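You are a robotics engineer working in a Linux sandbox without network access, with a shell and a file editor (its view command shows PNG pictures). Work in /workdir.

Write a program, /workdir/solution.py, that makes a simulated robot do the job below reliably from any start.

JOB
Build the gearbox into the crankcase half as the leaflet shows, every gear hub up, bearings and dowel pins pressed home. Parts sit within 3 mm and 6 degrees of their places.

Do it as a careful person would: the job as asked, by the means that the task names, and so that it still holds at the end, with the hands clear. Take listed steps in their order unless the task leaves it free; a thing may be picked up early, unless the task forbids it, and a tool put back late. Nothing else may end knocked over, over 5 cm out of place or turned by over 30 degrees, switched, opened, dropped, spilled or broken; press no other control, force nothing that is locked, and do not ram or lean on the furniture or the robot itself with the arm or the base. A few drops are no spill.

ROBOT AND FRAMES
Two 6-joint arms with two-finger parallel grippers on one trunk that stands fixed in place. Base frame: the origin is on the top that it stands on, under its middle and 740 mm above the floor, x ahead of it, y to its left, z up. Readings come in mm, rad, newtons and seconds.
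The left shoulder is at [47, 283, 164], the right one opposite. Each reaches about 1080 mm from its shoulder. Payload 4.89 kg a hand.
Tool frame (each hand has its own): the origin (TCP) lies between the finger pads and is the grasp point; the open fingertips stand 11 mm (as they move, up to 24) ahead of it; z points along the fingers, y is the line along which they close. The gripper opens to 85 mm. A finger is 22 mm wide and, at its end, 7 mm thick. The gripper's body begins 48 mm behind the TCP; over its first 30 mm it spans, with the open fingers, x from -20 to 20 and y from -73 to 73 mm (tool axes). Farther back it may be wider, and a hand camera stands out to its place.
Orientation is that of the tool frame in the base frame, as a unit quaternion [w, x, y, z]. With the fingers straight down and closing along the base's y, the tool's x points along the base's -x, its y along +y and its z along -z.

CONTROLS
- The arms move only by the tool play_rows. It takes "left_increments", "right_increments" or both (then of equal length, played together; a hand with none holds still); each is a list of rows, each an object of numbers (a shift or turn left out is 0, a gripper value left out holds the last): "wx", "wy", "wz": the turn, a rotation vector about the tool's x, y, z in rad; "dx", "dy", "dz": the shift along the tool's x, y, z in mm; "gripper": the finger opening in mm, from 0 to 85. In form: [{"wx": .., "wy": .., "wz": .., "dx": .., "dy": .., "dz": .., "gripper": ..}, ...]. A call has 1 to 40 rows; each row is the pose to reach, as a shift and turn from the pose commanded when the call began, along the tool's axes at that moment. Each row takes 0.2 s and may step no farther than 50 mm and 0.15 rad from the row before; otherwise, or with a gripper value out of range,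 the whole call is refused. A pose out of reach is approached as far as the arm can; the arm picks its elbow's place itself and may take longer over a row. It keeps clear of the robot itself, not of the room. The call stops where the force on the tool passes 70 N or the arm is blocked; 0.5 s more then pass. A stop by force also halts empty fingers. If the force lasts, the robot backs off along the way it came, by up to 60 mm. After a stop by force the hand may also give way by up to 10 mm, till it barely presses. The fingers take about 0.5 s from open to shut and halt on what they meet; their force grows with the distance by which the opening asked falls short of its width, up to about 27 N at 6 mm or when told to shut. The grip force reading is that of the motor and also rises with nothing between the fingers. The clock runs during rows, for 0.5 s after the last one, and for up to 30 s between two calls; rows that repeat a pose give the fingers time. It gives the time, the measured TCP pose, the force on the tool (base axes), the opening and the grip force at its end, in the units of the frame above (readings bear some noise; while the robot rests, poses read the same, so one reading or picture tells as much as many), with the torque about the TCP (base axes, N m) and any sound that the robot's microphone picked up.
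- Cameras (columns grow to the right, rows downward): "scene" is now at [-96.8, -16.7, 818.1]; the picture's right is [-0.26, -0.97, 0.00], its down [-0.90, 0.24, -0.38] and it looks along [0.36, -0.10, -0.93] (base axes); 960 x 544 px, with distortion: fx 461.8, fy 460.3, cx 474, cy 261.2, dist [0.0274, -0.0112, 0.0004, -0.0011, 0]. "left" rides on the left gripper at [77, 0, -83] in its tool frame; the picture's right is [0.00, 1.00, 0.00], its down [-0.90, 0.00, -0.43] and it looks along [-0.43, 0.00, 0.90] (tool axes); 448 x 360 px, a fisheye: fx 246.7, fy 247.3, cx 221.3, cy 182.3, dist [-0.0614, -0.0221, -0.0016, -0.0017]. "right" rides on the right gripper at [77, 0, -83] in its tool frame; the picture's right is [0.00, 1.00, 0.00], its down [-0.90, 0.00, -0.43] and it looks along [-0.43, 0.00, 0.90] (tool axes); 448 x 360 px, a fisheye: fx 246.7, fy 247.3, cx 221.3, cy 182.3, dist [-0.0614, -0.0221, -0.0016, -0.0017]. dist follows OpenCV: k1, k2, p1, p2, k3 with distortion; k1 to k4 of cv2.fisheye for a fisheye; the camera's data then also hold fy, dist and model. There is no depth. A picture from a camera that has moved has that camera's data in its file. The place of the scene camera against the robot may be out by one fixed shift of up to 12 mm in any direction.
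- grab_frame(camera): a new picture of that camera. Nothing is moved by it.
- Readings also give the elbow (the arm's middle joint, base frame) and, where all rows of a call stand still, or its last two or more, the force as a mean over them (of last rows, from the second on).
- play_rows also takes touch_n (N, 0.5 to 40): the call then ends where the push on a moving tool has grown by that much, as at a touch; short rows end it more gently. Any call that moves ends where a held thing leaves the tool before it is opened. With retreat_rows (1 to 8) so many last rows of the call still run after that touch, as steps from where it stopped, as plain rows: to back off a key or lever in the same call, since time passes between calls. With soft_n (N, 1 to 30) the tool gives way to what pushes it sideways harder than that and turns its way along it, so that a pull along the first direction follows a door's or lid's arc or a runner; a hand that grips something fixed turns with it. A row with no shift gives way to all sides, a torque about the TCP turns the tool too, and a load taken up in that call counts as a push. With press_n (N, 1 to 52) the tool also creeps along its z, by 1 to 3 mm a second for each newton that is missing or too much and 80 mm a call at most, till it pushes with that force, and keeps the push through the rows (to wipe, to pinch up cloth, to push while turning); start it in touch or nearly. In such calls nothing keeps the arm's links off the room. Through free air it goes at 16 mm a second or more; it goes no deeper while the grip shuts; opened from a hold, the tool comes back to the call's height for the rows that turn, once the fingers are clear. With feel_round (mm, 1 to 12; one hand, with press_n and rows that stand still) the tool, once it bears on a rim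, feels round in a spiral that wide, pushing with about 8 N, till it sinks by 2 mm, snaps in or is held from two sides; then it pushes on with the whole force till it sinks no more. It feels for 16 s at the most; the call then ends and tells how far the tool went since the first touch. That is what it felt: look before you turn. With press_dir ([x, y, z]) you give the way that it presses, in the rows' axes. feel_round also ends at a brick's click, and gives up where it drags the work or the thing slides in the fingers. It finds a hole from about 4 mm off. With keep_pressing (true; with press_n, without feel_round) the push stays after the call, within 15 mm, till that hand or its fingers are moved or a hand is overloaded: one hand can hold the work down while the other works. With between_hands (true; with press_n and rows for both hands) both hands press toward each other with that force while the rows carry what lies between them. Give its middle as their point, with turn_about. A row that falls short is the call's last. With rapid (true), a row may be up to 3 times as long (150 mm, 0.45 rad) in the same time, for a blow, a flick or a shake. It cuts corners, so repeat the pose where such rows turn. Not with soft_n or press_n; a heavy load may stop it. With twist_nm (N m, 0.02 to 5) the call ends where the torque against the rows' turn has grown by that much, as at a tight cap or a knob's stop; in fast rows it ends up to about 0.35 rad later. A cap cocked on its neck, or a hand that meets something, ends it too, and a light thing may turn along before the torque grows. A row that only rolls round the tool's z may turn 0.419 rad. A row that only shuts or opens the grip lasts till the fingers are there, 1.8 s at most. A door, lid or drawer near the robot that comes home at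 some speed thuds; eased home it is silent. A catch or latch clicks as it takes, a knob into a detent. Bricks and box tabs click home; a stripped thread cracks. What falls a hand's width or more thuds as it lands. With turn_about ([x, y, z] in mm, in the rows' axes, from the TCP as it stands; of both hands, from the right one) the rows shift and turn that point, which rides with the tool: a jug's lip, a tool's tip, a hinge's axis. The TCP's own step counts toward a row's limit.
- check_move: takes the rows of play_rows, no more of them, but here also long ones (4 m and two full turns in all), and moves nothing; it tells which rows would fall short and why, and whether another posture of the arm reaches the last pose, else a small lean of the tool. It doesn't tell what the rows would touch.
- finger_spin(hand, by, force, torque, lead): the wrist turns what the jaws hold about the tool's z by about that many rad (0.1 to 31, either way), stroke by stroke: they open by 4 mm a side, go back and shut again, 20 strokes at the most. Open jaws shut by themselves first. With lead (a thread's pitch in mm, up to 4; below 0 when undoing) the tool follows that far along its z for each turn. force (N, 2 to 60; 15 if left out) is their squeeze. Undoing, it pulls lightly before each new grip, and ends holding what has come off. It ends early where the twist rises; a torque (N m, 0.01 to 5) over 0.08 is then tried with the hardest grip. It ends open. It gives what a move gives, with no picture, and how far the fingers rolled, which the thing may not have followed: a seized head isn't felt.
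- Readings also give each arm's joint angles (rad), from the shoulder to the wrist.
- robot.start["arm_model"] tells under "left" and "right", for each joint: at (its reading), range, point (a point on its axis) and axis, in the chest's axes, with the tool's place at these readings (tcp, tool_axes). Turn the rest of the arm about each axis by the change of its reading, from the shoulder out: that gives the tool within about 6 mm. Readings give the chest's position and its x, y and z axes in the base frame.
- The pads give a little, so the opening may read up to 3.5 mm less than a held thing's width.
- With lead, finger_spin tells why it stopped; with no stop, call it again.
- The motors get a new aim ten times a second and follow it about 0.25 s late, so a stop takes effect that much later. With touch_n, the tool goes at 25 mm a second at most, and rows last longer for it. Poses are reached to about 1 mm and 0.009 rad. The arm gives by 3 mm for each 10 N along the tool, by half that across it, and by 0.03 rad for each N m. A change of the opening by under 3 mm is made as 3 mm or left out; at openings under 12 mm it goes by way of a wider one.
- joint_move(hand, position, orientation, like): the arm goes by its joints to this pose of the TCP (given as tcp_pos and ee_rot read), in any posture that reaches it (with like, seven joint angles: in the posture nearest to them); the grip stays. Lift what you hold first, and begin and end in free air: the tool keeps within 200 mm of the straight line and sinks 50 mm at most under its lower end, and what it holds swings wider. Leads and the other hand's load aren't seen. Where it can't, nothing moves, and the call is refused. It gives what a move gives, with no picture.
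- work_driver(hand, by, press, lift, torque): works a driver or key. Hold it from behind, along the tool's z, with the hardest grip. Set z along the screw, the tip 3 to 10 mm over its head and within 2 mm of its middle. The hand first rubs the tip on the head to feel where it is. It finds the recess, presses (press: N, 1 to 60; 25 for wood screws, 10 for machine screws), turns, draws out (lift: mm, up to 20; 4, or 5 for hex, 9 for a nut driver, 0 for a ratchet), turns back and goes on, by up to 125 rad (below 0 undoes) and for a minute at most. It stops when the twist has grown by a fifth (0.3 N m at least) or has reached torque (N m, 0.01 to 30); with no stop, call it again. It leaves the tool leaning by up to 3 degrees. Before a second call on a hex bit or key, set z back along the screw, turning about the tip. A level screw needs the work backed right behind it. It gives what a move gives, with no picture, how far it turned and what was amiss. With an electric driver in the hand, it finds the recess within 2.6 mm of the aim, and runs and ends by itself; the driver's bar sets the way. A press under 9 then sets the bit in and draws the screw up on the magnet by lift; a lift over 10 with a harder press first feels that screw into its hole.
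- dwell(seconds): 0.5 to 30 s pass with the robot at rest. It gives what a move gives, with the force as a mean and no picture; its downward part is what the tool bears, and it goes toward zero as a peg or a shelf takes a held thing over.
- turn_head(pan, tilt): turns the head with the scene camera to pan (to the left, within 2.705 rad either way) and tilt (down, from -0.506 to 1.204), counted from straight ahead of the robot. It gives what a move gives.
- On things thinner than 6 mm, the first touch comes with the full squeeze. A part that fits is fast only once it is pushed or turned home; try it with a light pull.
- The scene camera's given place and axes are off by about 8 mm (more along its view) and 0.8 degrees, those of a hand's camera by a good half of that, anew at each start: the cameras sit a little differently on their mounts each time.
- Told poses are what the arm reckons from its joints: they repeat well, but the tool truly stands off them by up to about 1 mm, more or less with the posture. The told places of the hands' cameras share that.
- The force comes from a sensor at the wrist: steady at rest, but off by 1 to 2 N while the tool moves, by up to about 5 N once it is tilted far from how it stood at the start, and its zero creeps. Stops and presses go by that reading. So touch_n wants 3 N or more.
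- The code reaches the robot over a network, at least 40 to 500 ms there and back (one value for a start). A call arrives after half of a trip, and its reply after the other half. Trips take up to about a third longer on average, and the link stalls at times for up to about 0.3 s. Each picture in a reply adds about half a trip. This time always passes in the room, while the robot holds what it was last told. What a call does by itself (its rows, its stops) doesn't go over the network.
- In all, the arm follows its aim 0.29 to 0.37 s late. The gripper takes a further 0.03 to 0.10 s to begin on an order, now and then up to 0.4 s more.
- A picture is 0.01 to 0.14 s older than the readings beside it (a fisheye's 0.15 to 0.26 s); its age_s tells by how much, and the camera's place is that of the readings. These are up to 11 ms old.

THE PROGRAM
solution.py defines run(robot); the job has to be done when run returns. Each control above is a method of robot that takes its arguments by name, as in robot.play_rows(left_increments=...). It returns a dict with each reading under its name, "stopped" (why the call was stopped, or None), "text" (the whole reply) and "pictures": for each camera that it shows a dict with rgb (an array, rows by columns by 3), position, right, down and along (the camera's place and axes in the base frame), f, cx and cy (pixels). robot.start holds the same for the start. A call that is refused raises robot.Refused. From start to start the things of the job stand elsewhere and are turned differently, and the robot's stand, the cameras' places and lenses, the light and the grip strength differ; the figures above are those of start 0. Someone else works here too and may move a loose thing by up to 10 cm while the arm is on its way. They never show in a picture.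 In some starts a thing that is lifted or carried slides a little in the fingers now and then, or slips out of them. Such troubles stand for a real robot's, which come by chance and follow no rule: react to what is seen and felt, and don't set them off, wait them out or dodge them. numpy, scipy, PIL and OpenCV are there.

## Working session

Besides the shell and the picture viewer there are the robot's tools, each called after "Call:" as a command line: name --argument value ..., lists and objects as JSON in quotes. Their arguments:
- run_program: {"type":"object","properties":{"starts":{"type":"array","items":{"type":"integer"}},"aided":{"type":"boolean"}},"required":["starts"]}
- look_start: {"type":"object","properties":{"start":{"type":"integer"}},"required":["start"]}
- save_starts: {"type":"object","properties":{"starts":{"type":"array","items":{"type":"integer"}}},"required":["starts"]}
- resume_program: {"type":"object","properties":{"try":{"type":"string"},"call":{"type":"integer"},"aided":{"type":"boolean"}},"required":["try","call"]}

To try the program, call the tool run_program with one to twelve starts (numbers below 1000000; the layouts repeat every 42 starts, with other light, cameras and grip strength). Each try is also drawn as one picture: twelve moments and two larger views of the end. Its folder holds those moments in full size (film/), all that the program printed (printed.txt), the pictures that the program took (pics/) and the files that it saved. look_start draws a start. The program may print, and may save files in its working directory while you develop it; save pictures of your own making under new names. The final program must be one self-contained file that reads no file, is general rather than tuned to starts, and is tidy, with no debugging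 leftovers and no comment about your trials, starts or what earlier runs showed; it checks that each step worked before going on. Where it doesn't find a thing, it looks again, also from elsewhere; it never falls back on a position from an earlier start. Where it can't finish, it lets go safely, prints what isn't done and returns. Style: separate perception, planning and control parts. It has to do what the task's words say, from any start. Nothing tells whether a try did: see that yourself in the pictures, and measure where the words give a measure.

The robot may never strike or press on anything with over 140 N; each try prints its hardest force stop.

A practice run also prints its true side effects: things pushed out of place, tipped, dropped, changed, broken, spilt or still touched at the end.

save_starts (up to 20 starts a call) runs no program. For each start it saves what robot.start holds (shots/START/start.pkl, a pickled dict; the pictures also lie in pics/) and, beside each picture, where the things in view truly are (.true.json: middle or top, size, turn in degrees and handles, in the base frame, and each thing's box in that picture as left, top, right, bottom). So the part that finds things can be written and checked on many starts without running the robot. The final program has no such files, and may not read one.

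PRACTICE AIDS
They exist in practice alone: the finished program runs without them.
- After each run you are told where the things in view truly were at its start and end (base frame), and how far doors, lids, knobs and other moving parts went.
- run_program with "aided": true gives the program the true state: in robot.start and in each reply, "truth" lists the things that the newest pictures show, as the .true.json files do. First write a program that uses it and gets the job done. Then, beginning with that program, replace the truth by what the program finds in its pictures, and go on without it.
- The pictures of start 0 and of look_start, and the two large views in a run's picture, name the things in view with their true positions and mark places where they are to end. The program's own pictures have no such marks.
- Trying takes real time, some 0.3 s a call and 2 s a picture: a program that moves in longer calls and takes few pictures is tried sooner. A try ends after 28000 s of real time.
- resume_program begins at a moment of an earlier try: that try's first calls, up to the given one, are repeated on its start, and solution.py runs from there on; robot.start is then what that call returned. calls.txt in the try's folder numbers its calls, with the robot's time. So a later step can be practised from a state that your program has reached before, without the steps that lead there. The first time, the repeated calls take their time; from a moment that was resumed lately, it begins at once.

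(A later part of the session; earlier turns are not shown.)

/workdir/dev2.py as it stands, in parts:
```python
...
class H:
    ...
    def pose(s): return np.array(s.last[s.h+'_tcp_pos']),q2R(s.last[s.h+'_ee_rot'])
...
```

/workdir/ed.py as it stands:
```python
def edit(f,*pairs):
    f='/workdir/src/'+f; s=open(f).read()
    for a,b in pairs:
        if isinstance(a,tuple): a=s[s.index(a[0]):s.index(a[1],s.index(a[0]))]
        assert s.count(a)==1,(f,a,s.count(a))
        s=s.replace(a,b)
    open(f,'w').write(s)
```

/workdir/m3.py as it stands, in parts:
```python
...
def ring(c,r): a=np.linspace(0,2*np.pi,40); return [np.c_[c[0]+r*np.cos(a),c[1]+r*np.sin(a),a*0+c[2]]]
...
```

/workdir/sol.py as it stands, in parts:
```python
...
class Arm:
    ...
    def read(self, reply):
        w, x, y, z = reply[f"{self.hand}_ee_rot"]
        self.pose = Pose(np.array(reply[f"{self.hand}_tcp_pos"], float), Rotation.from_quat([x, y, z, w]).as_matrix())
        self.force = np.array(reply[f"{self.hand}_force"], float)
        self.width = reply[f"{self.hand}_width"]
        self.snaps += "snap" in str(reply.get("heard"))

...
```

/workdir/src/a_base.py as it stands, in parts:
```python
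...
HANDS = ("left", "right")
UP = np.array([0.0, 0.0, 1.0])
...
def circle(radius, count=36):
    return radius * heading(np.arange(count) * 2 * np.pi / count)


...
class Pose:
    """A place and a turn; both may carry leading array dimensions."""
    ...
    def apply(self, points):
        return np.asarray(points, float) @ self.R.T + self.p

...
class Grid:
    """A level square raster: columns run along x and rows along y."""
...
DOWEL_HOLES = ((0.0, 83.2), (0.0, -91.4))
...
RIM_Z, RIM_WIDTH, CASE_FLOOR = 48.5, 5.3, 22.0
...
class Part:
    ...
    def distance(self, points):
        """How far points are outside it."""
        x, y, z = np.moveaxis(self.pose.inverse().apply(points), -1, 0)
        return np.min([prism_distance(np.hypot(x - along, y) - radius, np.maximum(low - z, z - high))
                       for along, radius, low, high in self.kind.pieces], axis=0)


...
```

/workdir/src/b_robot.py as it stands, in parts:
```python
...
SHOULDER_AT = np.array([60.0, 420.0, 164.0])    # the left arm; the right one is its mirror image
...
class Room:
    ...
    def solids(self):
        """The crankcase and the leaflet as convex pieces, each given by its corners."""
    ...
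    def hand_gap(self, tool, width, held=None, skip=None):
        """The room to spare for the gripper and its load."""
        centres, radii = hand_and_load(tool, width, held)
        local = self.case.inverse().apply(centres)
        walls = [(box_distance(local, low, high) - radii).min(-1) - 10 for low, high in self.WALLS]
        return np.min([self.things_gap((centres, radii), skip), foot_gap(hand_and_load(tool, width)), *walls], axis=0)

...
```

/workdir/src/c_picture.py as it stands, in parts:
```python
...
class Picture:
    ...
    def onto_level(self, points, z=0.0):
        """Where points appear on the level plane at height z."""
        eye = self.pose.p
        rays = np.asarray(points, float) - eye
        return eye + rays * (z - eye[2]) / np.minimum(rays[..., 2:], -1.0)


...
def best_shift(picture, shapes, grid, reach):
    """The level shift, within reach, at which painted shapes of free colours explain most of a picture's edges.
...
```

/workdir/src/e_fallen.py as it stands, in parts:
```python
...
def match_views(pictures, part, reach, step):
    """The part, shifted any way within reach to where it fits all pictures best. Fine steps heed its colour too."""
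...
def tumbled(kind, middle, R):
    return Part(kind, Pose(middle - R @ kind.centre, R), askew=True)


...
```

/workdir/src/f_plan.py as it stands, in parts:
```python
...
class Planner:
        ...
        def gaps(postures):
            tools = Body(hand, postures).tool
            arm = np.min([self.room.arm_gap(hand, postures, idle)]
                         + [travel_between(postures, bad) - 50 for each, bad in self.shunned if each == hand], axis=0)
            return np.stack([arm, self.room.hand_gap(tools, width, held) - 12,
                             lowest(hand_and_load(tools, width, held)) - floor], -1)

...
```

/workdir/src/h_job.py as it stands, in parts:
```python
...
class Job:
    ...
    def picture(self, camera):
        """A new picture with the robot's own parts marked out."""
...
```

```bash
cd /workdir && cat > lint.py <<'E'
import ast,re,glob,collections
for f in sorted(glob.glob('src/*.py')):
    for i,l in enumerate(open(f),1):
        if len(l.rstrip('\n'))>120: print(f,i,len(l)-1,l.strip())
s=open('sol.py').read(); t=ast.parse(s)
names=collections.Counter([n.id for n in ast.walk(t) if isinstance(n,ast.Name) and isinstance(n.ctx,ast.Load)]+[n.attr for n in ast.walk(t) if isinstance(n,ast.Attribute) and isinstance(n.ctx,ast.Load)])
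for n in ast.walk(t):
    if isinstance(n,(ast.FunctionDef,ast.ClassDef)) and not names[n.name] and not n.name.startswith('__'): print('unused def',n.name)
    if isinstance(n,ast.Attribute) and isinstance(n.ctx,ast.Store) and not names[n.attr]: print('unused attr',n.attr)
    if isinstance(n,ast.Name) and isinstance(n.ctx,ast.Store) and not names[n.id] and n.id!='_': print('unused name',n.id)
    if isinstance(n,(ast.Import,ast.ImportFrom)):
        for a in n.names:
            if not names[a.asname or a.name]: print('unused import',a.name)
    if isinstance(n,ast.FunctionDef):
        loads={m.id for m in ast.walk(n) if isinstance(m,ast.Name) and isinstance(m.ctx,ast.Load)}
        st={m.id for m in ast.walk(n) if isinstance(m,ast.Name) and isinstance(m.ctx,ast.Store)}|{a.arg for a in n.args.args}
        for x in st-loads-{'_','self'}: print('unused local',n.name,x)
E
python lint.py
```

```text
src/a_base.py 355 124 return [self.pose.apply(np.vstack([circle(radius + margin, 16) + [x, 0, z] for z in (low - margin, high + margin)]))
src/b_robot.py 130 121 balls += [(SHOULDER_AT[0] + x, side * SHOULDER_AT[1] + y, z, radius) for x, y, z, radius in foot for side in (-1, 1)]
src/c_picture.py 175 121 share, shift = best_shift(picture, shapes, Grid(centre, 11 if hole in DOWEL_HOLES else 9, 0.4, RIM_Z), reach)
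src/d_parts.py 158 121 """The part's pose to a fraction of a pixel, from its edges; with the share of them that it explains as its score."""
src/d_parts.py 191 122 hulls = [cv2.convexHull(picture.onto_level(solid, grid.z)[:, :2].astype(np.float32))[:, 0] for solid in room.solids()]
src/e_fallen.py 64 123 tries = [match_views(pictures, tumbled(part.kind, part.middle, part.pose.R @ turn), reach, step) for turn in turns]
src/e_fallen.py 79 122 """Points round a spot, clear of all that is known, where the pictures show this kind's colour; the plainest first."""
src/f_plan.py 89 124 lines = [(2 * radius, (low + high) / 2, across, 0) for radius, low, high in kind.slices if high - low > kind.height / 4]
src/f_plan.py 96 126 tools = Pose(part.pose.apply(level * UP) + R[..., 2] * (depth - short - tip)[:, None] + R[..., 0] * aside[:, None], R)
src/f_plan.py 99 130 cost = 0.3 * (11 - depth) + 0.2 * np.abs(aside) + 6 * np.abs(R[:, 2, 1]) + 2 * (1 + R[:, 2, 2]) + 3 * (attitudes is along)
src/f_plan.py 303 121 """Ways to pinch a fallen part with the hand open so much wider, cheapest first, as yet for any hand and spot."""
src/f_plan.py 324 121 if min((part.distance(centres) - radii).min(), self.room.hand_gap(tools, opening, skip=part).min()) < -1:
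src/f_plan.py 428 122 """A route on which a load stays low, over bare table, and rises only close to its goal; None if there is none."""
src/h_job.py 90 127 for camera, pan in (("scene", None), ("scene", 0.0), ("scene", 0.8), ("scene", -0.8), ("left", None), ("right", None)):
unused def run
```

```bash
cd /workdir && cat src/c_picture.py src/d_parts.py
```

```text
# ======================================================================================
# Perception
# ======================================================================================

# From the logarithms of red, green and blue to brightness, greenness and warmth.
SHADES = np.array([[0.3, 0.5, 0.2], [-1.0, 2.0, -1.0], [1.0, 0.0, -1.0]], np.float32).T


class Picture:
    """A picture with its camera: maps points of the room to pixels."""

    def __init__(self, data):
        self.rgb = np.asarray(data["rgb"], np.float32)
        self.focal = np.array([data["f"], data.get("fy", data["f"])], float)
        self.centre = np.array([data["cx"], data["cy"]], float)
        self.dist = np.array(data.get("dist", np.zeros(5)), float)
        self.fisheye = data.get("model") == "fisheye"
        u, _, v = np.linalg.svd(np.array([data["right"], data["down"], data["along"]], float).T)
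        self.told = self.pose = Pose(np.array(data["position"], float), u @ v)
        self.shades = np.log(self.rgb + 12) @ SHADES
        self.usable = np.ones(self.rgb.shape[:2], np.uint8)
        if self.fisheye:
            rows, columns = np.indices(self.usable.shape)
            outer = np.hypot(columns - self.centre[0], rows - self.centre[1]) > 0.92 * self.centre[0]
            self.usable[outer & (blur(self.rgb.max(2), 1) < 9)] = 0
            self.usable = cv2.erode(self.usable, np.ones((9, 9), np.uint8))

    @cached_property
    def colours(self):
        return colour_maps(self)

    @cached_property
    def grains(self):
        """The doubled direction across the edge at each pixel, the longer the plainer it is: sharp, and blurred."""
        gx, gy = (cv2.Sobel(self.shades * np.float32([1, 0.5, 0.5]), -1, *way, scale=0.125) for way in ((1, 0), (0, 1)))
        sums = blur(np.stack([gx * gx - gy * gy, 2 * gx * gy, gx * gx + gy * gy], -1).sum(2), 0.8)
        grain = sums[..., :2] / (sums[..., 2:] + 0.001) * self.usable[..., None]
        return [blur(grain, 0.4), blur(grain, 1.1)]

    def correct(self, mount):
        """Allow for the camera's error on its mount: a shift and a turn in its own axes."""
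        self.pose = self.told @ Pose(mount[:3], from_rotvec(mount[3:]))
        return self

    def project(self, points):
        local = (np.asarray(points, float) - self.pose.p) @ self.pose.R
        x, y, z, k = local[..., 0], local[..., 1], local[..., 2], self.dist
        if self.fisheye:
            radius = np.hypot(x, y) + 1e-9
            angle = np.minimum(np.arctan2(radius, z), 1.35)
            a2 = angle ** 2
            scale = angle * (1 + a2 * (k[0] + a2 * (k[1] + a2 * (k[2] + a2 * k[3])))) / radius
            u, v = x * scale, y * scale
        else:
            z = np.maximum(z, np.hypot(x, y) / 1.6 + 1e-9)
            x, y = x / z, y / z
            r2 = x * x + y * y
            gain = 1 + r2 * (k[0] + r2 * (k[1] + r2 * k[4]))
            u = x * gain + 2 * k[2] * x * y + k[3] * (r2 + 2 * x * x)
            v = y * gain + k[2] * (r2 + 2 * y * y) + 2 * k[3] * x * y
        return np.stack([u, v], -1) * self.focal + self.centre

    def sample(self, image, points, how=cv2.INTER_LINEAR):
        """Values of an image of this picture's size at an (n, m, 3) array of points."""
        return cv2.remap(image, self.project(points).astype(np.float32), None, how)

    def pixel_size(self, points):
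        """About how many mm of a level face one pixel spans at these points."""
        rays = points - self.pose.p
        return norm(rays) ** 1.5 / np.sqrt(np.maximum(-rays[..., 2], 1)) / self.focal[0]

    def sees(self, points):
        return self.sample(self.usable, points, cv2.INTER_NEAREST) > 0

    def hide(self, centres, radii):
        """Mark what these balls cover as not to be used."""
        rays = centres - self.pose.p
        far = norm(rays)
        rays, spread = rays / far[:, None], np.arcsin(np.minimum(radii / far, 1))
        ahead = (np.arccos(rays @ self.pose.R[:, 2]) - spread < 1.1) & (radii < 0.9 * far)
        across = np.cross(rays, self.pose.R[:, 0] + 0.01)
        across /= norm(across)[:, None]
        rings = circle(1.0, 12)[:, :2] @ np.stack([across, np.cross(rays, across)], 1)
        rings = rays[:, None] * np.cos(spread)[:, None, None] + rings * np.sin(spread)[:, None, None]
        for ring in self.project(self.pose.p + 100 * rings[ahead]):
            cv2.fillConvexPoly(self.usable, cv2.convexHull(ring.astype(np.int32)), 0)

    def covered(self, solids):
        """The pixels that these convex solids cover, each given by its corners."""
        mask = np.zeros_like(self.usable)
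        for corners in solids:
            cv2.fillConvexPoly(mask, cv2.convexHull(self.project(corners).astype(np.int32)), 1)
        return mask.astype(np.float32)

    def onto_level(self, points, z=0.0):
        """Where points appear on the level plane at height z."""
        eye = self.pose.p
        rays = np.asarray(points, float) - eye
        return eye + rays * (z - eye[2]) / np.minimum(rays[..., 2:], -1.0)


def blur(image, sigma):
    return cv2.GaussianBlur(image, (0, 0), sigma)


def peak(scores):
    """The highest score of a map and its place, between cells."""
    row, column = np.unravel_index(np.argmax(scores), scores.shape)
    place = np.array([column, row], float)
    for axis, line in enumerate((scores[row, max(column - 1, 0):column + 2],
                                 scores[max(row - 1, 0):row + 2, column])):
        if len(line) == 3 and line[0] + line[2] < 2 * line[1]:
            place[axis] += 0.5 * (line[0] - line[2]) / (line[0] + line[2] - 2 * line[1])
    return float(scores[row, column]), place


def best_shift(picture, shapes, grid, reach):
    """The level shift, within reach, at which painted shapes of free colours explain most of a picture's edges.

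    Returns the share that they explain, and the shift.
    """
    cells = int(reach / grid.step)
    points = grid.widened(cells).points()
    seen = picture.sees(points).astype(np.float32)
    pixel, broad = picture.pixel_size(points[len(points) // 2, 0]) / grid.step, 2.5 / grid.step
    shades = picture.sample(picture.shades, points) * seen[..., None]
    shades = (shades - blur(shades, broad) / (blur(seen, broad)[..., None] + 1e-6)) * seen[..., None]
    masks = [blur(mask, 0.8 * pixel) for mask in grid.paint(shapes, max(label for label, _ in shapes))]
    masks = np.array([mask - blur(mask, broad) for mask in masks])
    inner = (slice(cells, -cells),) * 2
    flat = (masks * seen[inner]).reshape(len(masks), -1)
    unmix = np.linalg.inv(flat @ flat.T + 0.3 / grid.step ** 2 * np.eye(len(masks)))
    sums = np.array([[cv2.matchTemplate(shade, mask, cv2.TM_CCORR) for mask in masks] for shade in cv2.split(shades)])
    explained, place = peak(np.einsum("cixy,ij,cjxy->xy", sums, unmix, sums))
    return explained / (np.sum(shades[inner] ** 2) + 1e-6), at_height((place - cells) * grid.step, 0)


# ---- the crankcase

RIM_MATCH = 0.22    # the least score of a rim that is truly there


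def rim_shapes(case):
    """The rim as seen from above: 1 its bright face, 2 the inside, 3 the bolt holes, 4 the dowel holes."""
    discs = lambda label, places, radius: [(label, circle(radius)[:, :2] + place) for place in places]
    shapes = ([(1, rim_outline()), (2, rim_outline(RIM_WIDTH))] + discs(1, BOLT_HOLES, 6.6) + discs(1, DOWEL_HOLES, 9.5)
              + discs(3, BOLT_HOLES, 2.6) + discs(4, DOWEL_HOLES, 5.3))
    return [(label, outline @ case.R[:2, :2].T + case.p[:2]) for label, outline in shapes]


def find_rim(picture, middle, half, yaws, step):
    """How well the rim matches at best in one picture, and the crankcase's pose there."""
    ridges = lambda image: blur(image, 1.0 / step) - blur(image, 4.0 / step)
    grid = Grid(middle, np.add(half, 122), step, RIM_Z)
    points = grid.points()
    detail = ridges(np.log(picture.sample(picture.rgb.mean(2), points) + 8))
    detail = (np.tanh(detail / 0.06) * picture.sees(points)).astype(np.float32)
    best = (-1.0, None)
    for yaw in yaws:
        pattern = ridges(Grid((0, 0), 122, step).paint(rim_shapes(level_pose(0, 0, yaw)), 1)[0])
        score, place = peak(cv2.matchTemplate(detail, pattern / np.abs(pattern).sum(), cv2.TM_CCORR))
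        if score > best[0]:
            best = (score, level_pose(*grid.place(*(place + len(pattern) // 2)), yaw))
    return best


def find_bosses(picture, case, reach):
    """The rim's bosses near where this pose of the crankcase puts them: their places in the case and their pixels."""
    places, pixels, shapes = [], [], rim_shapes(case)
    for hole in BOLT_HOLES + DOWEL_HOLES:
        centre = case.apply(at_height(hole, RIM_Z))
        if picture.sees((centre + circle(7.0, 12))[None]).all():
            share, shift = best_shift(picture, shapes, Grid(centre, 11 if hole in DOWEL_HOLES else 9, 0.4, RIM_Z), reach)
            if share > 0.55 and np.abs(shift).max() < reach - 0.5:
                places.append(at_height(hole, RIM_Z))
                pixels.append(picture.project(centre + shift))
    return np.array(places), np.array(pixels)


def calibrate(pictures, case):
    """A hand camera's error on its mount and the crankcase's pose, from views of the rim all round."""
    rims = lambda mount: [find_rim(picture.correct(mount), case.p, 35, [case.yaw], 1.5) for picture in pictures]
    mount = max((np.r_[0, 0, depth, 0, 0, 0.0] for depth in range(-15, 16, 5)),
                key=lambda mount: sum(score for score, _ in rims(mount)))
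    poses = [pose for _, pose in rims(mount)]
    for reach in (4.0, 2.5, 2.0):
        seen = [(picture, *find_bosses(picture.correct(mount), pose, reach)) for picture, pose in zip(pictures, poses)]
        seen = [view for view in seen if len(view[1]) >= 3]
        if len(seen) < 3:
            raise Trouble("the crankcase's rim is not seen well enough")

        def errors(values):
            pose = level_pose(*values[6:])
            misses = [picture.correct(values[:6]).project(pose.apply(places)) - pixels
                      for picture, places, pixels in seen]
            return np.r_[np.concatenate(misses).ravel(), values[:3] / 10, values[3:6] / 0.015]

        fit = least_squares(errors, np.r_[mount, case.p[:2], case.yaw], loss="soft_l1", f_scale=0.5,
                            x_scale=[1, 1, 1, 0.005, 0.005, 0.005, 1, 1, 0.01])
        mount, case = fit.x[:6], level_pose(*fit.x[6:])
        poses = [case] * len(pictures)
    if np.median(np.abs(fit.fun)) > 0.7:
        raise Trouble("the views of the crankcase's rim disagree")
    return mount, case


def refit_case(picture, case):
    """The crankcase's pose as this one picture shows it, which takes out the arm's small errors."""
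    places, pixels = find_bosses(picture, case, 3.0)
    if len(places) < 3:
        return case
    errors = lambda values: np.r_[(picture.project((case @ level_pose(*values)).apply(places)) - pixels).ravel(),
                                  values / [6, 6, 0.01, 4]]
    fit = least_squares(errors, np.zeros(4), loss="soft_l1", f_scale=0.4, x_scale=[1, 1, 0.01, 1])
    return case @ level_pose(*fit.x)


# ---- the parts

AKIN = {"black": ["silver"], "metal": ["silver"], "silver": ["metal"]}      # faces that may show a colour too


def ramp(values, low, high):
    return np.clip((values - low) / (high - low), 0, 1)


def colour_maps(picture):
    """How surely each pixel is of each of the parts' colours, judged against the green table round it."""
    shades, usable = blur(picture.shades, 0.6), picture.usable > 0
    small = lambda image: cv2.resize(image, None, fx=0.25, fy=0.25, interpolation=cv2.INTER_AREA)
    spread = lambda image: cv2.resize(blur(image, 3) + 0.1 * blur(image, 14), usable.shape[::-1])
    greenish = usable & (shades[..., 1] > 0.17)
    table = np.median(shades[greenish], axis=0) if greenish.any() else np.zeros(3)
    for darkest in (-1.0, -0.35):
        bright, green, warm = np.moveaxis(shades - table, -1, 0)
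        bare = (usable & (np.abs(green) < 0.11) & (np.abs(warm) < 0.2) & (bright > darkest)).astype(np.float32) + 1e-5
        table = spread(small(shades * bare[..., None])) / spread(small(bare))[..., None]
    bright, green, warm = np.moveaxis(shades - table, -1, 0)
    grey, tinted = ramp(-green, 0.08, 0.2), ramp(warm, 0.22, 0.48)
    neutral = (1 - tinted) * ramp(warm, -0.4, -0.22)
    reddish = ramp(-green, 0.0, 0.12)
    glare = ramp(picture.rgb.min(2), 190, 240)
    return {"black": neutral * np.maximum(grey * ramp(-bright, -0.3, 0.1), ramp(-bright, 0.35, 0.7)),
            "silver": neutral * grey * ramp(bright, -0.4, 0.0),
            "metal": neutral * np.maximum(grey, ramp(-bright, 0.35, 0.7)),
            "orange": np.maximum(tinted * reddish, 0.6 * glare),
            "yellow": np.maximum(tinted * (1 - reddish), 0.6 * glare),
            "blue": grey * ramp(-warm, 0.2, 0.4)}


def faces(part, eye):
    """What the eye sees of a part, from the back on: (colour or None, points, whether to take their hull)."""
    kind, colour = part.kind, part.kind.colour
    disc = lambda paint, radius, z: (paint, circle(radius) + z * UP, False)
    wall = lambda paint, radius, low, high: (paint, np.vstack([circle(radius) + z * UP for z in (low, high)]), True)
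    radius, top = kind.radius, kind.height
    above = (eye - part.middle) @ part.pose.R[:, 2] > 0
    end, order = (top, 1) if above else (0, -1)
    shiny = "metal" if part.askew else None     # an upright bright wall mirrors the table
    if kind.family == "gear":
        hub, face = kind.slices[1][0], 10 * above
        side = colour if colour == "black" else shiny
        colour = side or colour
        teeth = [wall(None, radius + 0.8, 0, 10), wall(side, radius - 1.4, 0, 10),
                 disc(None, radius + 1.0, face), disc(colour, radius - 1.0, face)]
        pieces = [teeth, [wall(side, hub, 10, top), disc(colour, hub, top)]]
        return sum(pieces[::order], []) + [disc(None if colour == "black" else "steel", kind.bore, end)]
    if kind.family == "bearing":
        ring = 0.22 * (radius - kind.bore)
        return [wall(shiny, radius, 0, top), disc(shiny or "steel", radius, end), disc(colour, radius - ring, end),
                disc("steel", kind.bore + 1.3 * ring, end), disc("steel", kind.bore, end)]
    if kind.jaws:
        blade = [blade_outline(kind) + z * UP for z in np.linspace(0, FORK_BLADE, 3)[::order]]
        pieces = [[(paint, layer, False) for paint, layer in zip((None, None, colour), blade)],
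                  [wall(colour if part.askew else None, radius, 0, top), disc(colour, radius, top)]]
        return sum(pieces[::order], []) + [disc(None, kind.bore, end)]
    if kind is DRUM:
        spigot, body, crown = kind.slices
        if part.lying or part.askew:
            far, near = (spigot, crown)[::order]        # the end that faces the eye mirrors the table
            return [wall("silver", *far), wall("metal", *body), wall("silver", *near), disc(None, near[0], end)]
        star = circle(1.0, 48) * np.tile([15.2, 14.6, 11.0, 9.8, 9.4, 9.8, 11.0, 14.6], 6)[:, None] + top * UP
        return [wall(None, *spigot), wall("metal", *body), disc("metal", radius, body[2]), ("silver", star, False)]
    if kind is BLOCK:
        square = circle(kind.grip / np.sqrt(2), 4) @ rot(2, np.pi / 4)
        return [(None, np.vstack([square, square + top * UP]), True), (colour, square + top * UP, False),
                disc(None, kind.bore, top)]
    return [wall(None, radius, 0, top), wall(colour, radius - 1.2, 0, top)]


def face_level(part):
    """The height of a part's most telling face."""
    if part.lying or part.askew:
        return part.middle[2]
    return part.pose.p[2] + (FORK_BLADE if part.kind.jaws else 10.0 if part.kind.family == "gear" else part.kind.height)


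def outlines(picture, part, step):
    """A part's faces as the camera would see them: their colours, numbered outlines, and a grid round them."""
    level, paints, shapes = face_level(part), [], []
    for paint, points, hull in faces(part, picture.pose.p):
        outline = picture.onto_level(part.pose.apply(points), level)[:, :2]
        paints.append(paint)
        shapes.append((len(paints), cv2.convexHull(outline.astype(np.float32))[:, 0] if hull else outline))
    points = np.vstack([outline for _, outline in shapes])
    return paints, shapes, Grid((points.min(0) + points.max(0)) / 2, np.ptp(points, axis=0) / 2 + 6, step, level)


def colour_fit(picture, part, reach, step):
    """How well a part's colours fit and end at its outline: a map of its level shifts within reach, in such steps."""
    paints, shapes, grid = outlines(picture, part, step)
    masks = grid.paint(shapes, len(paints))
    area = lambda *chosen: sum(mask for mask, paint in zip(masks, paints) if paint in chosen)
    cells = int(reach / grid.step) + 1
    points = grid.widened(cells).points()
    seen = picture.sees(points).astype(np.float32)
    total = lambda image, weights: cv2.matchTemplate(image, weights, cv2.TM_CCORR)
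    colours = set(paints) & set(picture.colours)
    fit, in_view = 0.0, 1.0
    for colour in colours:
        own, allowed = area(colour), area(colour, None, *AKIN.get(colour, ()))
        found = picture.sample(picture.colours[colour], points) * seen
        inside, outside = own * (1.04 - blur(own, 2.0 / grid.step)), (1 - allowed) * blur(allowed, 2.2 / grid.step)
        for sign, weights in ((1, inside), (-1, outside)):
            visible = total(seen, weights) + 1e-3
            fit = fit + sign * total(found, weights) / visible / len(colours)
            in_view = np.minimum(in_view, visible / (weights.sum() + 1e-3))
    return (fit * ramp(in_view, 0.25, 0.6)).astype(np.float32)


def match_colours(picture, part, reach):
    """The part, shifted within reach to where its colours fit best; that fit is its score."""
    pixel = picture.pixel_size(part.middle)
    step = float(np.clip(0.8 * pixel, 0.7, 1.4))
    fit = colour_fit(picture, part, reach, step)
    score, place = peak(fit)
    return replace(part, pose=part.pose.moved(at_height((place - len(fit) // 2) * step, 0)), score=score, pixel=pixel)


def resting(kind, middle, yaw=0.0, lying=False):
    """A part on the table with its middle over this point."""
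    if lying:
        return Part(kind, lying_pose(kind, middle, yaw))
    return Part(kind, level_pose(*(at_height(middle, 0) - 24 * bool(kind.jaws) * heading(yaw))[:2], yaw))


def turned(part, angle):
    """The part turned about the upright through its middle."""
    return replace(part, pose=Pose(part.middle, rot(2, angle)) @ part.pose.moved(-part.middle))


def search(picture, kind, middle, reach):
    """The best match for a kind of part near a point, however it is turned."""
    tries = []
    if kind is not DOWEL:
        tries += [resting(kind, middle, yaw) for yaw in TURNS[:max(kind.period // 10, 1)]]
    if kind in (DOWEL, DRUM):
        tries += [resting(kind, middle, yaw, lying=True) for yaw in TURNS[:18 if kind is DOWEL else 36:2]]
    best = max((match_colours(picture, part, reach) for part in tries), key=lambda part: part.score)
    if best.score < 0.15:
        return best
    ways = [best, turned(best, np.pi)] if kind is DRUM and best.lying else [best]
    return max((follow_up(picture, part, 6.0, 9 * DEG) for part in ways), key=lambda part: part.score)


def follow_up(picture, part, reach, swing):
    """The best match for a part near its present pose."""
    angles = np.linspace(-swing, swing, 2 * int(swing / (4 * DEG)) + 1) if part.shows_yaw else [0.0]
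    return max((match_colours(picture, turned(part, angle), reach) for angle in angles), key=lambda part: part.score)


def sharpen(picture, part, reach=2.5):
    """The part's pose to a fraction of a pixel, from its edges; with the share of them that it explains as its score."""
    def shifted(part):
        _, shapes, grid = outlines(picture, part, 0.4)
        share, shift = best_shift(picture, shapes, grid, reach)
        return replace(part, pose=part.pose.moved(shift), score=share)

    if part.shows_yaw:
        for swing in np.array([3.0, 1.0]) * (DEG if part.kind.jaws else 2.5 * DEG):
            tries = [shifted(turned(part, angle)) for angle in (-swing, 0, swing)]
            place = peak(np.array([[each.score for each in tries]]))[1][0]
            part = turned(tries[round(place)], (place - round(place)) * swing)
    return shifted(part)


def recognise(picture, part, reach):
    """The part as a close picture shows it near where it is thought to lie; None if it is not there."""
    kind = part.kind
    # A standing dowel looks much like a lying one, so it counts as standing only just where it was stood.
    found = match_colours(picture, part, 5.0) if kind is DOWEL and not part.lying else None
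    if found is None or not found.sure:
        found = search(picture, kind, part.middle, reach)
    rivals = [search(picture, rival, found.middle, 5.0) for rival in KINDS
              if rival is not kind and rival.colour == kind.colour and rival.family in (kind.family, "block")]
    if found.score < max([0.48 if kind is DRUM and not found.lying else 0.4] + [rival.score for rival in rivals]):
        return None
    found = replace(sharpen(picture, found), score=found.score)
    return turned(found, np.pi) if kind is DOWEL and found.lying and np.cos(found.yaw - part.yaw) < 0 else found


# ---- the table as a whole

def open_table(picture, room, grid, coarsest=3.6, covered=()):
    """The cells of a grid that a picture shows finely enough, hidden by neither robot, crankcase nor leaflet."""
    hulls = [cv2.convexHull(picture.onto_level(solid, grid.z)[:, :2].astype(np.float32))[:, 0] for solid in room.solids()]
    hulls += [picture.onto_level(circle(radius + 5, 16) + [x, y, z], grid.z)[:, :2]
              for part in covered for x, y, radius, top in part.columns() for z in np.linspace(0, top, 3)]
    hidden = grid.paint([(1, np.clip(hull, -3e4, 3e4)) for hull in hulls], 1)[0] > 0
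    points = grid.points()
    return picture.sees(points) & (picture.pixel_size(points) < coarsest) & ~hidden & room.on_table(points)


def patches(picture, room, colour, known, coarsest):
    """Patches of a colour on the open table, beside the known parts, as (middle, length, area)."""
    grid = room.table_grid(2.0)
    shows = picture.sample(picture.colours[colour], grid.points()) * open_table(picture, room, grid, coarsest, known)
    boxes = cv2.connectedComponentsWithStats(np.uint8(blur(shows, 1.5 / grid.step) > 0.35))[2][1:]
    return [(at_height(grid.place(left + (width - 1) / 2, top + (height - 1) / 2), 0), max(width, height) * grid.step,
             cells * grid.step ** 2) for left, top, width, height, cells in boxes]


def sightings(picture, room, kinds, known, coarsest):
    """Everything in a picture, beside the known parts, that may be a part of these kinds."""
    found = []
    for colour in sorted({kind.colour for kind in kinds}):
        for middle, size, area in patches(picture, room, colour, known, coarsest):
            for kind in kinds:
                span = 2 * kind.radius + 45 * bool(kind.jaws)
                if kind.colour == colour and area > 3 * span and 0.6 * span < size < 200:
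                    found.append(search(picture, kind, middle, max(size - span, 0) / 2 + 8))
    return [part for part in found if part.score > 0.3]


def in_plain_view(picture, room, part):
    """Whether a picture shows both a part's place and its top."""
    grid = Grid(part.middle, part.kind.radius + 20 * bool(part.kind.jaws), 4.0, 8.0)
    tall = [each for each in room.loose if each.kind is DRUM and part.kind is not DRUM]
    top = np.array([circle(radius + 3, 12) + [x, y, z] for x, y, radius, z in part.columns()])
    return picture.sees(top).mean() > 0.8 and open_table(picture, room, grid, covered=tall).mean() > 0.7


def overlap(one, another):
    """How deep two parts would reach into each other."""
    return max(a[2] + b[2] - np.hypot(a[0] - b[0], a[1] - b[1]) for a in one.columns() for b in another.columns())


def judged(pictures, room, part):
    """A part checked in the pictures that show its place best: the sharpest match, with their mean score."""
    finest = sorted(pictures, key=lambda picture: picture.pixel_size(part.middle))
    views = [picture for picture in finest if picture.pixel_size(part.middle) < max(1.2 * part.pixel, 1.5)
             and in_plain_view(picture, room, part)][:3]
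    views = [follow_up(picture, part, 7.0 if part.pixel < 1.8 else 20.0, 8 * DEG) for picture in views] or [part]
    score = np.average([view.score for view in views], weights=[view.pixel ** -2 for view in views])
    return replace(max(views, key=lambda view: view.score ** 2 / view.pixel), score=score)


def believed(room, part):
    """A poor match does not count where such sightings have come to nothing several times."""
    doubts = sum(each.kind is part.kind and norm(each.middle - part.middle) < 40 for each in room.doubted)
    return part.sure or part.score > 0.33 and doubts < (3 if part.score > 0.45 else 1)


def likeliest(room, parts, kinds, known):
    """The known parts and the best of the others, one for each entry of kinds at most and no two in one place."""
    chosen = list(known)
    for part in sorted(parts, key=lambda part: -part.score - 0.25 * bool(part.kind.jaws)):
        if (believed(room, part) and kinds.count(part.kind) > sum(each.kind is part.kind for each in chosen)
                and all(overlap(part, each) < 7 for each in chosen)):
            chosen.append(part)
    return chosen


def take_stock(pictures, room, kinds, known=()):
    """The loose parts, brought up to date with these pictures; known and fallen ones are kept as they are."""
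    known = [*known, *(part for part in room.loose if part.askew)]
    parts = likeliest(room, [judged(pictures, room, part) for part in room.loose if part not in known], kinds, known)
    for coarsest in (1.6, 3.6):
        for picture in pictures:
            sure = [part for part in parts if part.sure or part in known]
            wanted = [kind for kind in KINDS if kinds.count(kind) > sum(part.kind is kind for part in sure)]
            if wanted:
                seen = [judged(pictures, room, part) for part in sightings(picture, room, wanted, sure, coarsest)]
                parts = likeliest(room, parts + seen, kinds, known)
    return parts


def find_leaflet(picture, room):
    """How well the white margin along the leaflet's foot and sides matches at best, and the leaflet's pose there."""
    grid = Grid(room.leaflet.p, (140, 260), 2.0)
    points = grid.widened(70).points()
    white = picture.sample(picture.colours["silver"] * ramp(blur(picture.shades[..., 0], 0.6), 4.2, 4.8), points)
    best = (-1.0, None)
    for yaw in np.arange(-12, 12.1, 1.5) * DEG:
        pose = room.leaflet @ level_pose(0, 0, yaw)
        sheet = lambda out: picture.onto_level(pose.apply(
            [(x, side * (LEAFLET_HALF + out), LEAFLET_SLOPE * max(x, 0))
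             for x, side in ((-out, 1), (40, 1), (40, -1), (-out, -1))]))
        beside, margin, _ = grid.paint([(1, sheet(8)), (2, sheet(0)), (3, sheet(-8))], 3)
        pattern = margin / margin.sum() - beside / beside.sum()
        score, place = peak(cv2.matchTemplate(white * picture.sees(points), pattern, cv2.TM_CCORR))
        if score > best[0]:
            best = (score, pose.moved(at_height((place - 70) * grid.step, 0)))
    return best
```

```bash
cd /workdir && cat > e1.py <<'E'
from ed import edit
edit('a_base.py',("""        return [self.pose.apply(np.vstack([circle(radius + margin, 16) + [x, 0, z] for z in (low - margin, high + margin)]))
                for x, radius, low, high in self.kind.pieces]""",
"""        ring = lambda x, radius, z: self.pose.apply(circle(radius + margin, 16) + [x, 0, z])
        return [np.vstack([ring(x, radius, low - margin), ring(x, radius, high + margin)])
                for x, radius, low, high in self.kind.pieces]"""))
edit('b_robot.py',("""    balls += [(SHOULDER_AT[0] + x, side * SHOULDER_AT[1] + y, z, radius) for x, y, z, radius in foot for side in (-1, 1)]""",
"""    balls += [(SHOULDER_AT[0] + x, side * SHOULDER_AT[1] + y, z, radius)
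              for x, y, z, radius in foot for side in (-1, 1)]"""))
edit('c_picture.py',("""            share, shift = best_shift(picture, shapes, Grid(centre, 11 if hole in DOWEL_HOLES else 9, 0.4, RIM_Z), reach)""",
"""            grid = Grid(centre, 11 if hole in DOWEL_HOLES else 9, 0.4, RIM_Z)
            share, shift = best_shift(picture, shapes, grid, reach)"""))
edit('d_parts.py',("from its edges; with the share of them that it explains as its score.","from its edges; its score is the share of them that it explains."),
("""    hulls = [cv2.convexHull(picture.onto_level(solid, grid.z)[:, :2].astype(np.float32))[:, 0] for solid in room.solids()]""",
"""    hulls = [cv2.convexHull(np.float32(picture.onto_level(solid, grid.z)[:, :2]))[:, 0] for solid in room.solids()]"""))
edit('e_fallen.py',("""        tries = [match_views(pictures, tumbled(part.kind, part.middle, part.pose.R @ turn), reach, step) for turn in turns]
        best = max(tries, key=lambda each: each.score)""",
"""        tries = [tumbled(part.kind, part.middle, part.pose.R @ turn) for turn in turns]
        best = max((match_views(pictures, each, reach, step) for each in tries), key=lambda each: each.score)"""),
("where the pictures show this kind's colour; the plainest first.","where the pictures show this kind's colour, the best first."))
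edit('f_plan.py',("""    lines = [(2 * radius, (low + high) / 2, across, 0) for radius, low, high in kind.slices if high - low > kind.height / 4]""",
"""    lines = [(2 * radius, (low + high) / 2, across, 0)
             for radius, low, high in kind.slices if high - low > kind.height / 4]"""),
("""        tools = Pose(part.pose.apply(level * UP) + R[..., 2] * (depth - short - tip)[:, None] + R[..., 0] * aside[:, None], R)""",
"""        shifts = R[..., 2] * (depth - short - tip)[:, None] + R[..., 0] * aside[:, None]
        tools = Pose(part.pose.apply(level * UP) + shifts, R)"""),
("""        cost = 0.3 * (11 - depth) + 0.2 * np.abs(aside) + 6 * np.abs(R[:, 2, 1]) + 2 * (1 + R[:, 2, 2]) + 3 * (attitudes is along)""",
"""        cost = (0.3 * (11 - depth) + 0.2 * np.abs(aside) + 6 * np.abs(R[:, 2, 1]) + 2 * (1 + R[:, 2, 2])
                + 3 * (attitudes is along))"""),
("Ways to pinch a fallen part with the hand open so much wider, cheapest first, as yet for any hand and spot.","Ways to pinch a fallen part with the hand open so much wider, as yet for any hand and spot."),
("""                if min((part.distance(centres) - radii).min(), self.room.hand_gap(tools, opening, skip=part).min()) < -1:""",
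"""                gaps = np.minimum((part.distance(centres) - radii).min(-1), self.room.hand_gap(tools, opening, skip=part))
                if gaps.min() < -1:""".replace("gaps = np.minimum((part.distance(centres) - radii).min(-1), self.room.hand_gap(tools, opening, skip=part))\n                if gaps.min() < -1:",
 "beside = self.room.hand_gap(tools, opening, skip=part)\n                if min((part.distance(centres) - radii).min(), beside.min()) < -1:")),
("A route on which a load stays low, over bare table, and rises only close to its goal; None if there is none.","A route on which a load stays low, over bare table, and rises only close to its goal; or None."))
edit('h_job.py',("""        for camera, pan in (("scene", None), ("scene", 0.0), ("scene", 0.8), ("scene", -0.8), ("left", None), ("right", None)):""",
"""        for camera, pan in [("scene", pan) for pan in (None, 0.0, 0.8, -0.8)] + [(hand, None) for hand in HANDS]:"""))
E
python e1.py && python build.py final && python lint.py; cp solution.py keep_v2.py; cp -r src src_v035; wc solution.py; cat > chk.py <<'E'
"digest of unaided runs"
import sys,glob
for d in sorted(glob.glob(f'runs/{sys.argv[1]}_start*')):
    print(d[5:],'|',' | '.join(l.strip().replace('; trying again','') for l in open(d+'/printed.txt'))[:600])
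E
```

```text
unused def run
  2596  16635 132447 solution.py
```

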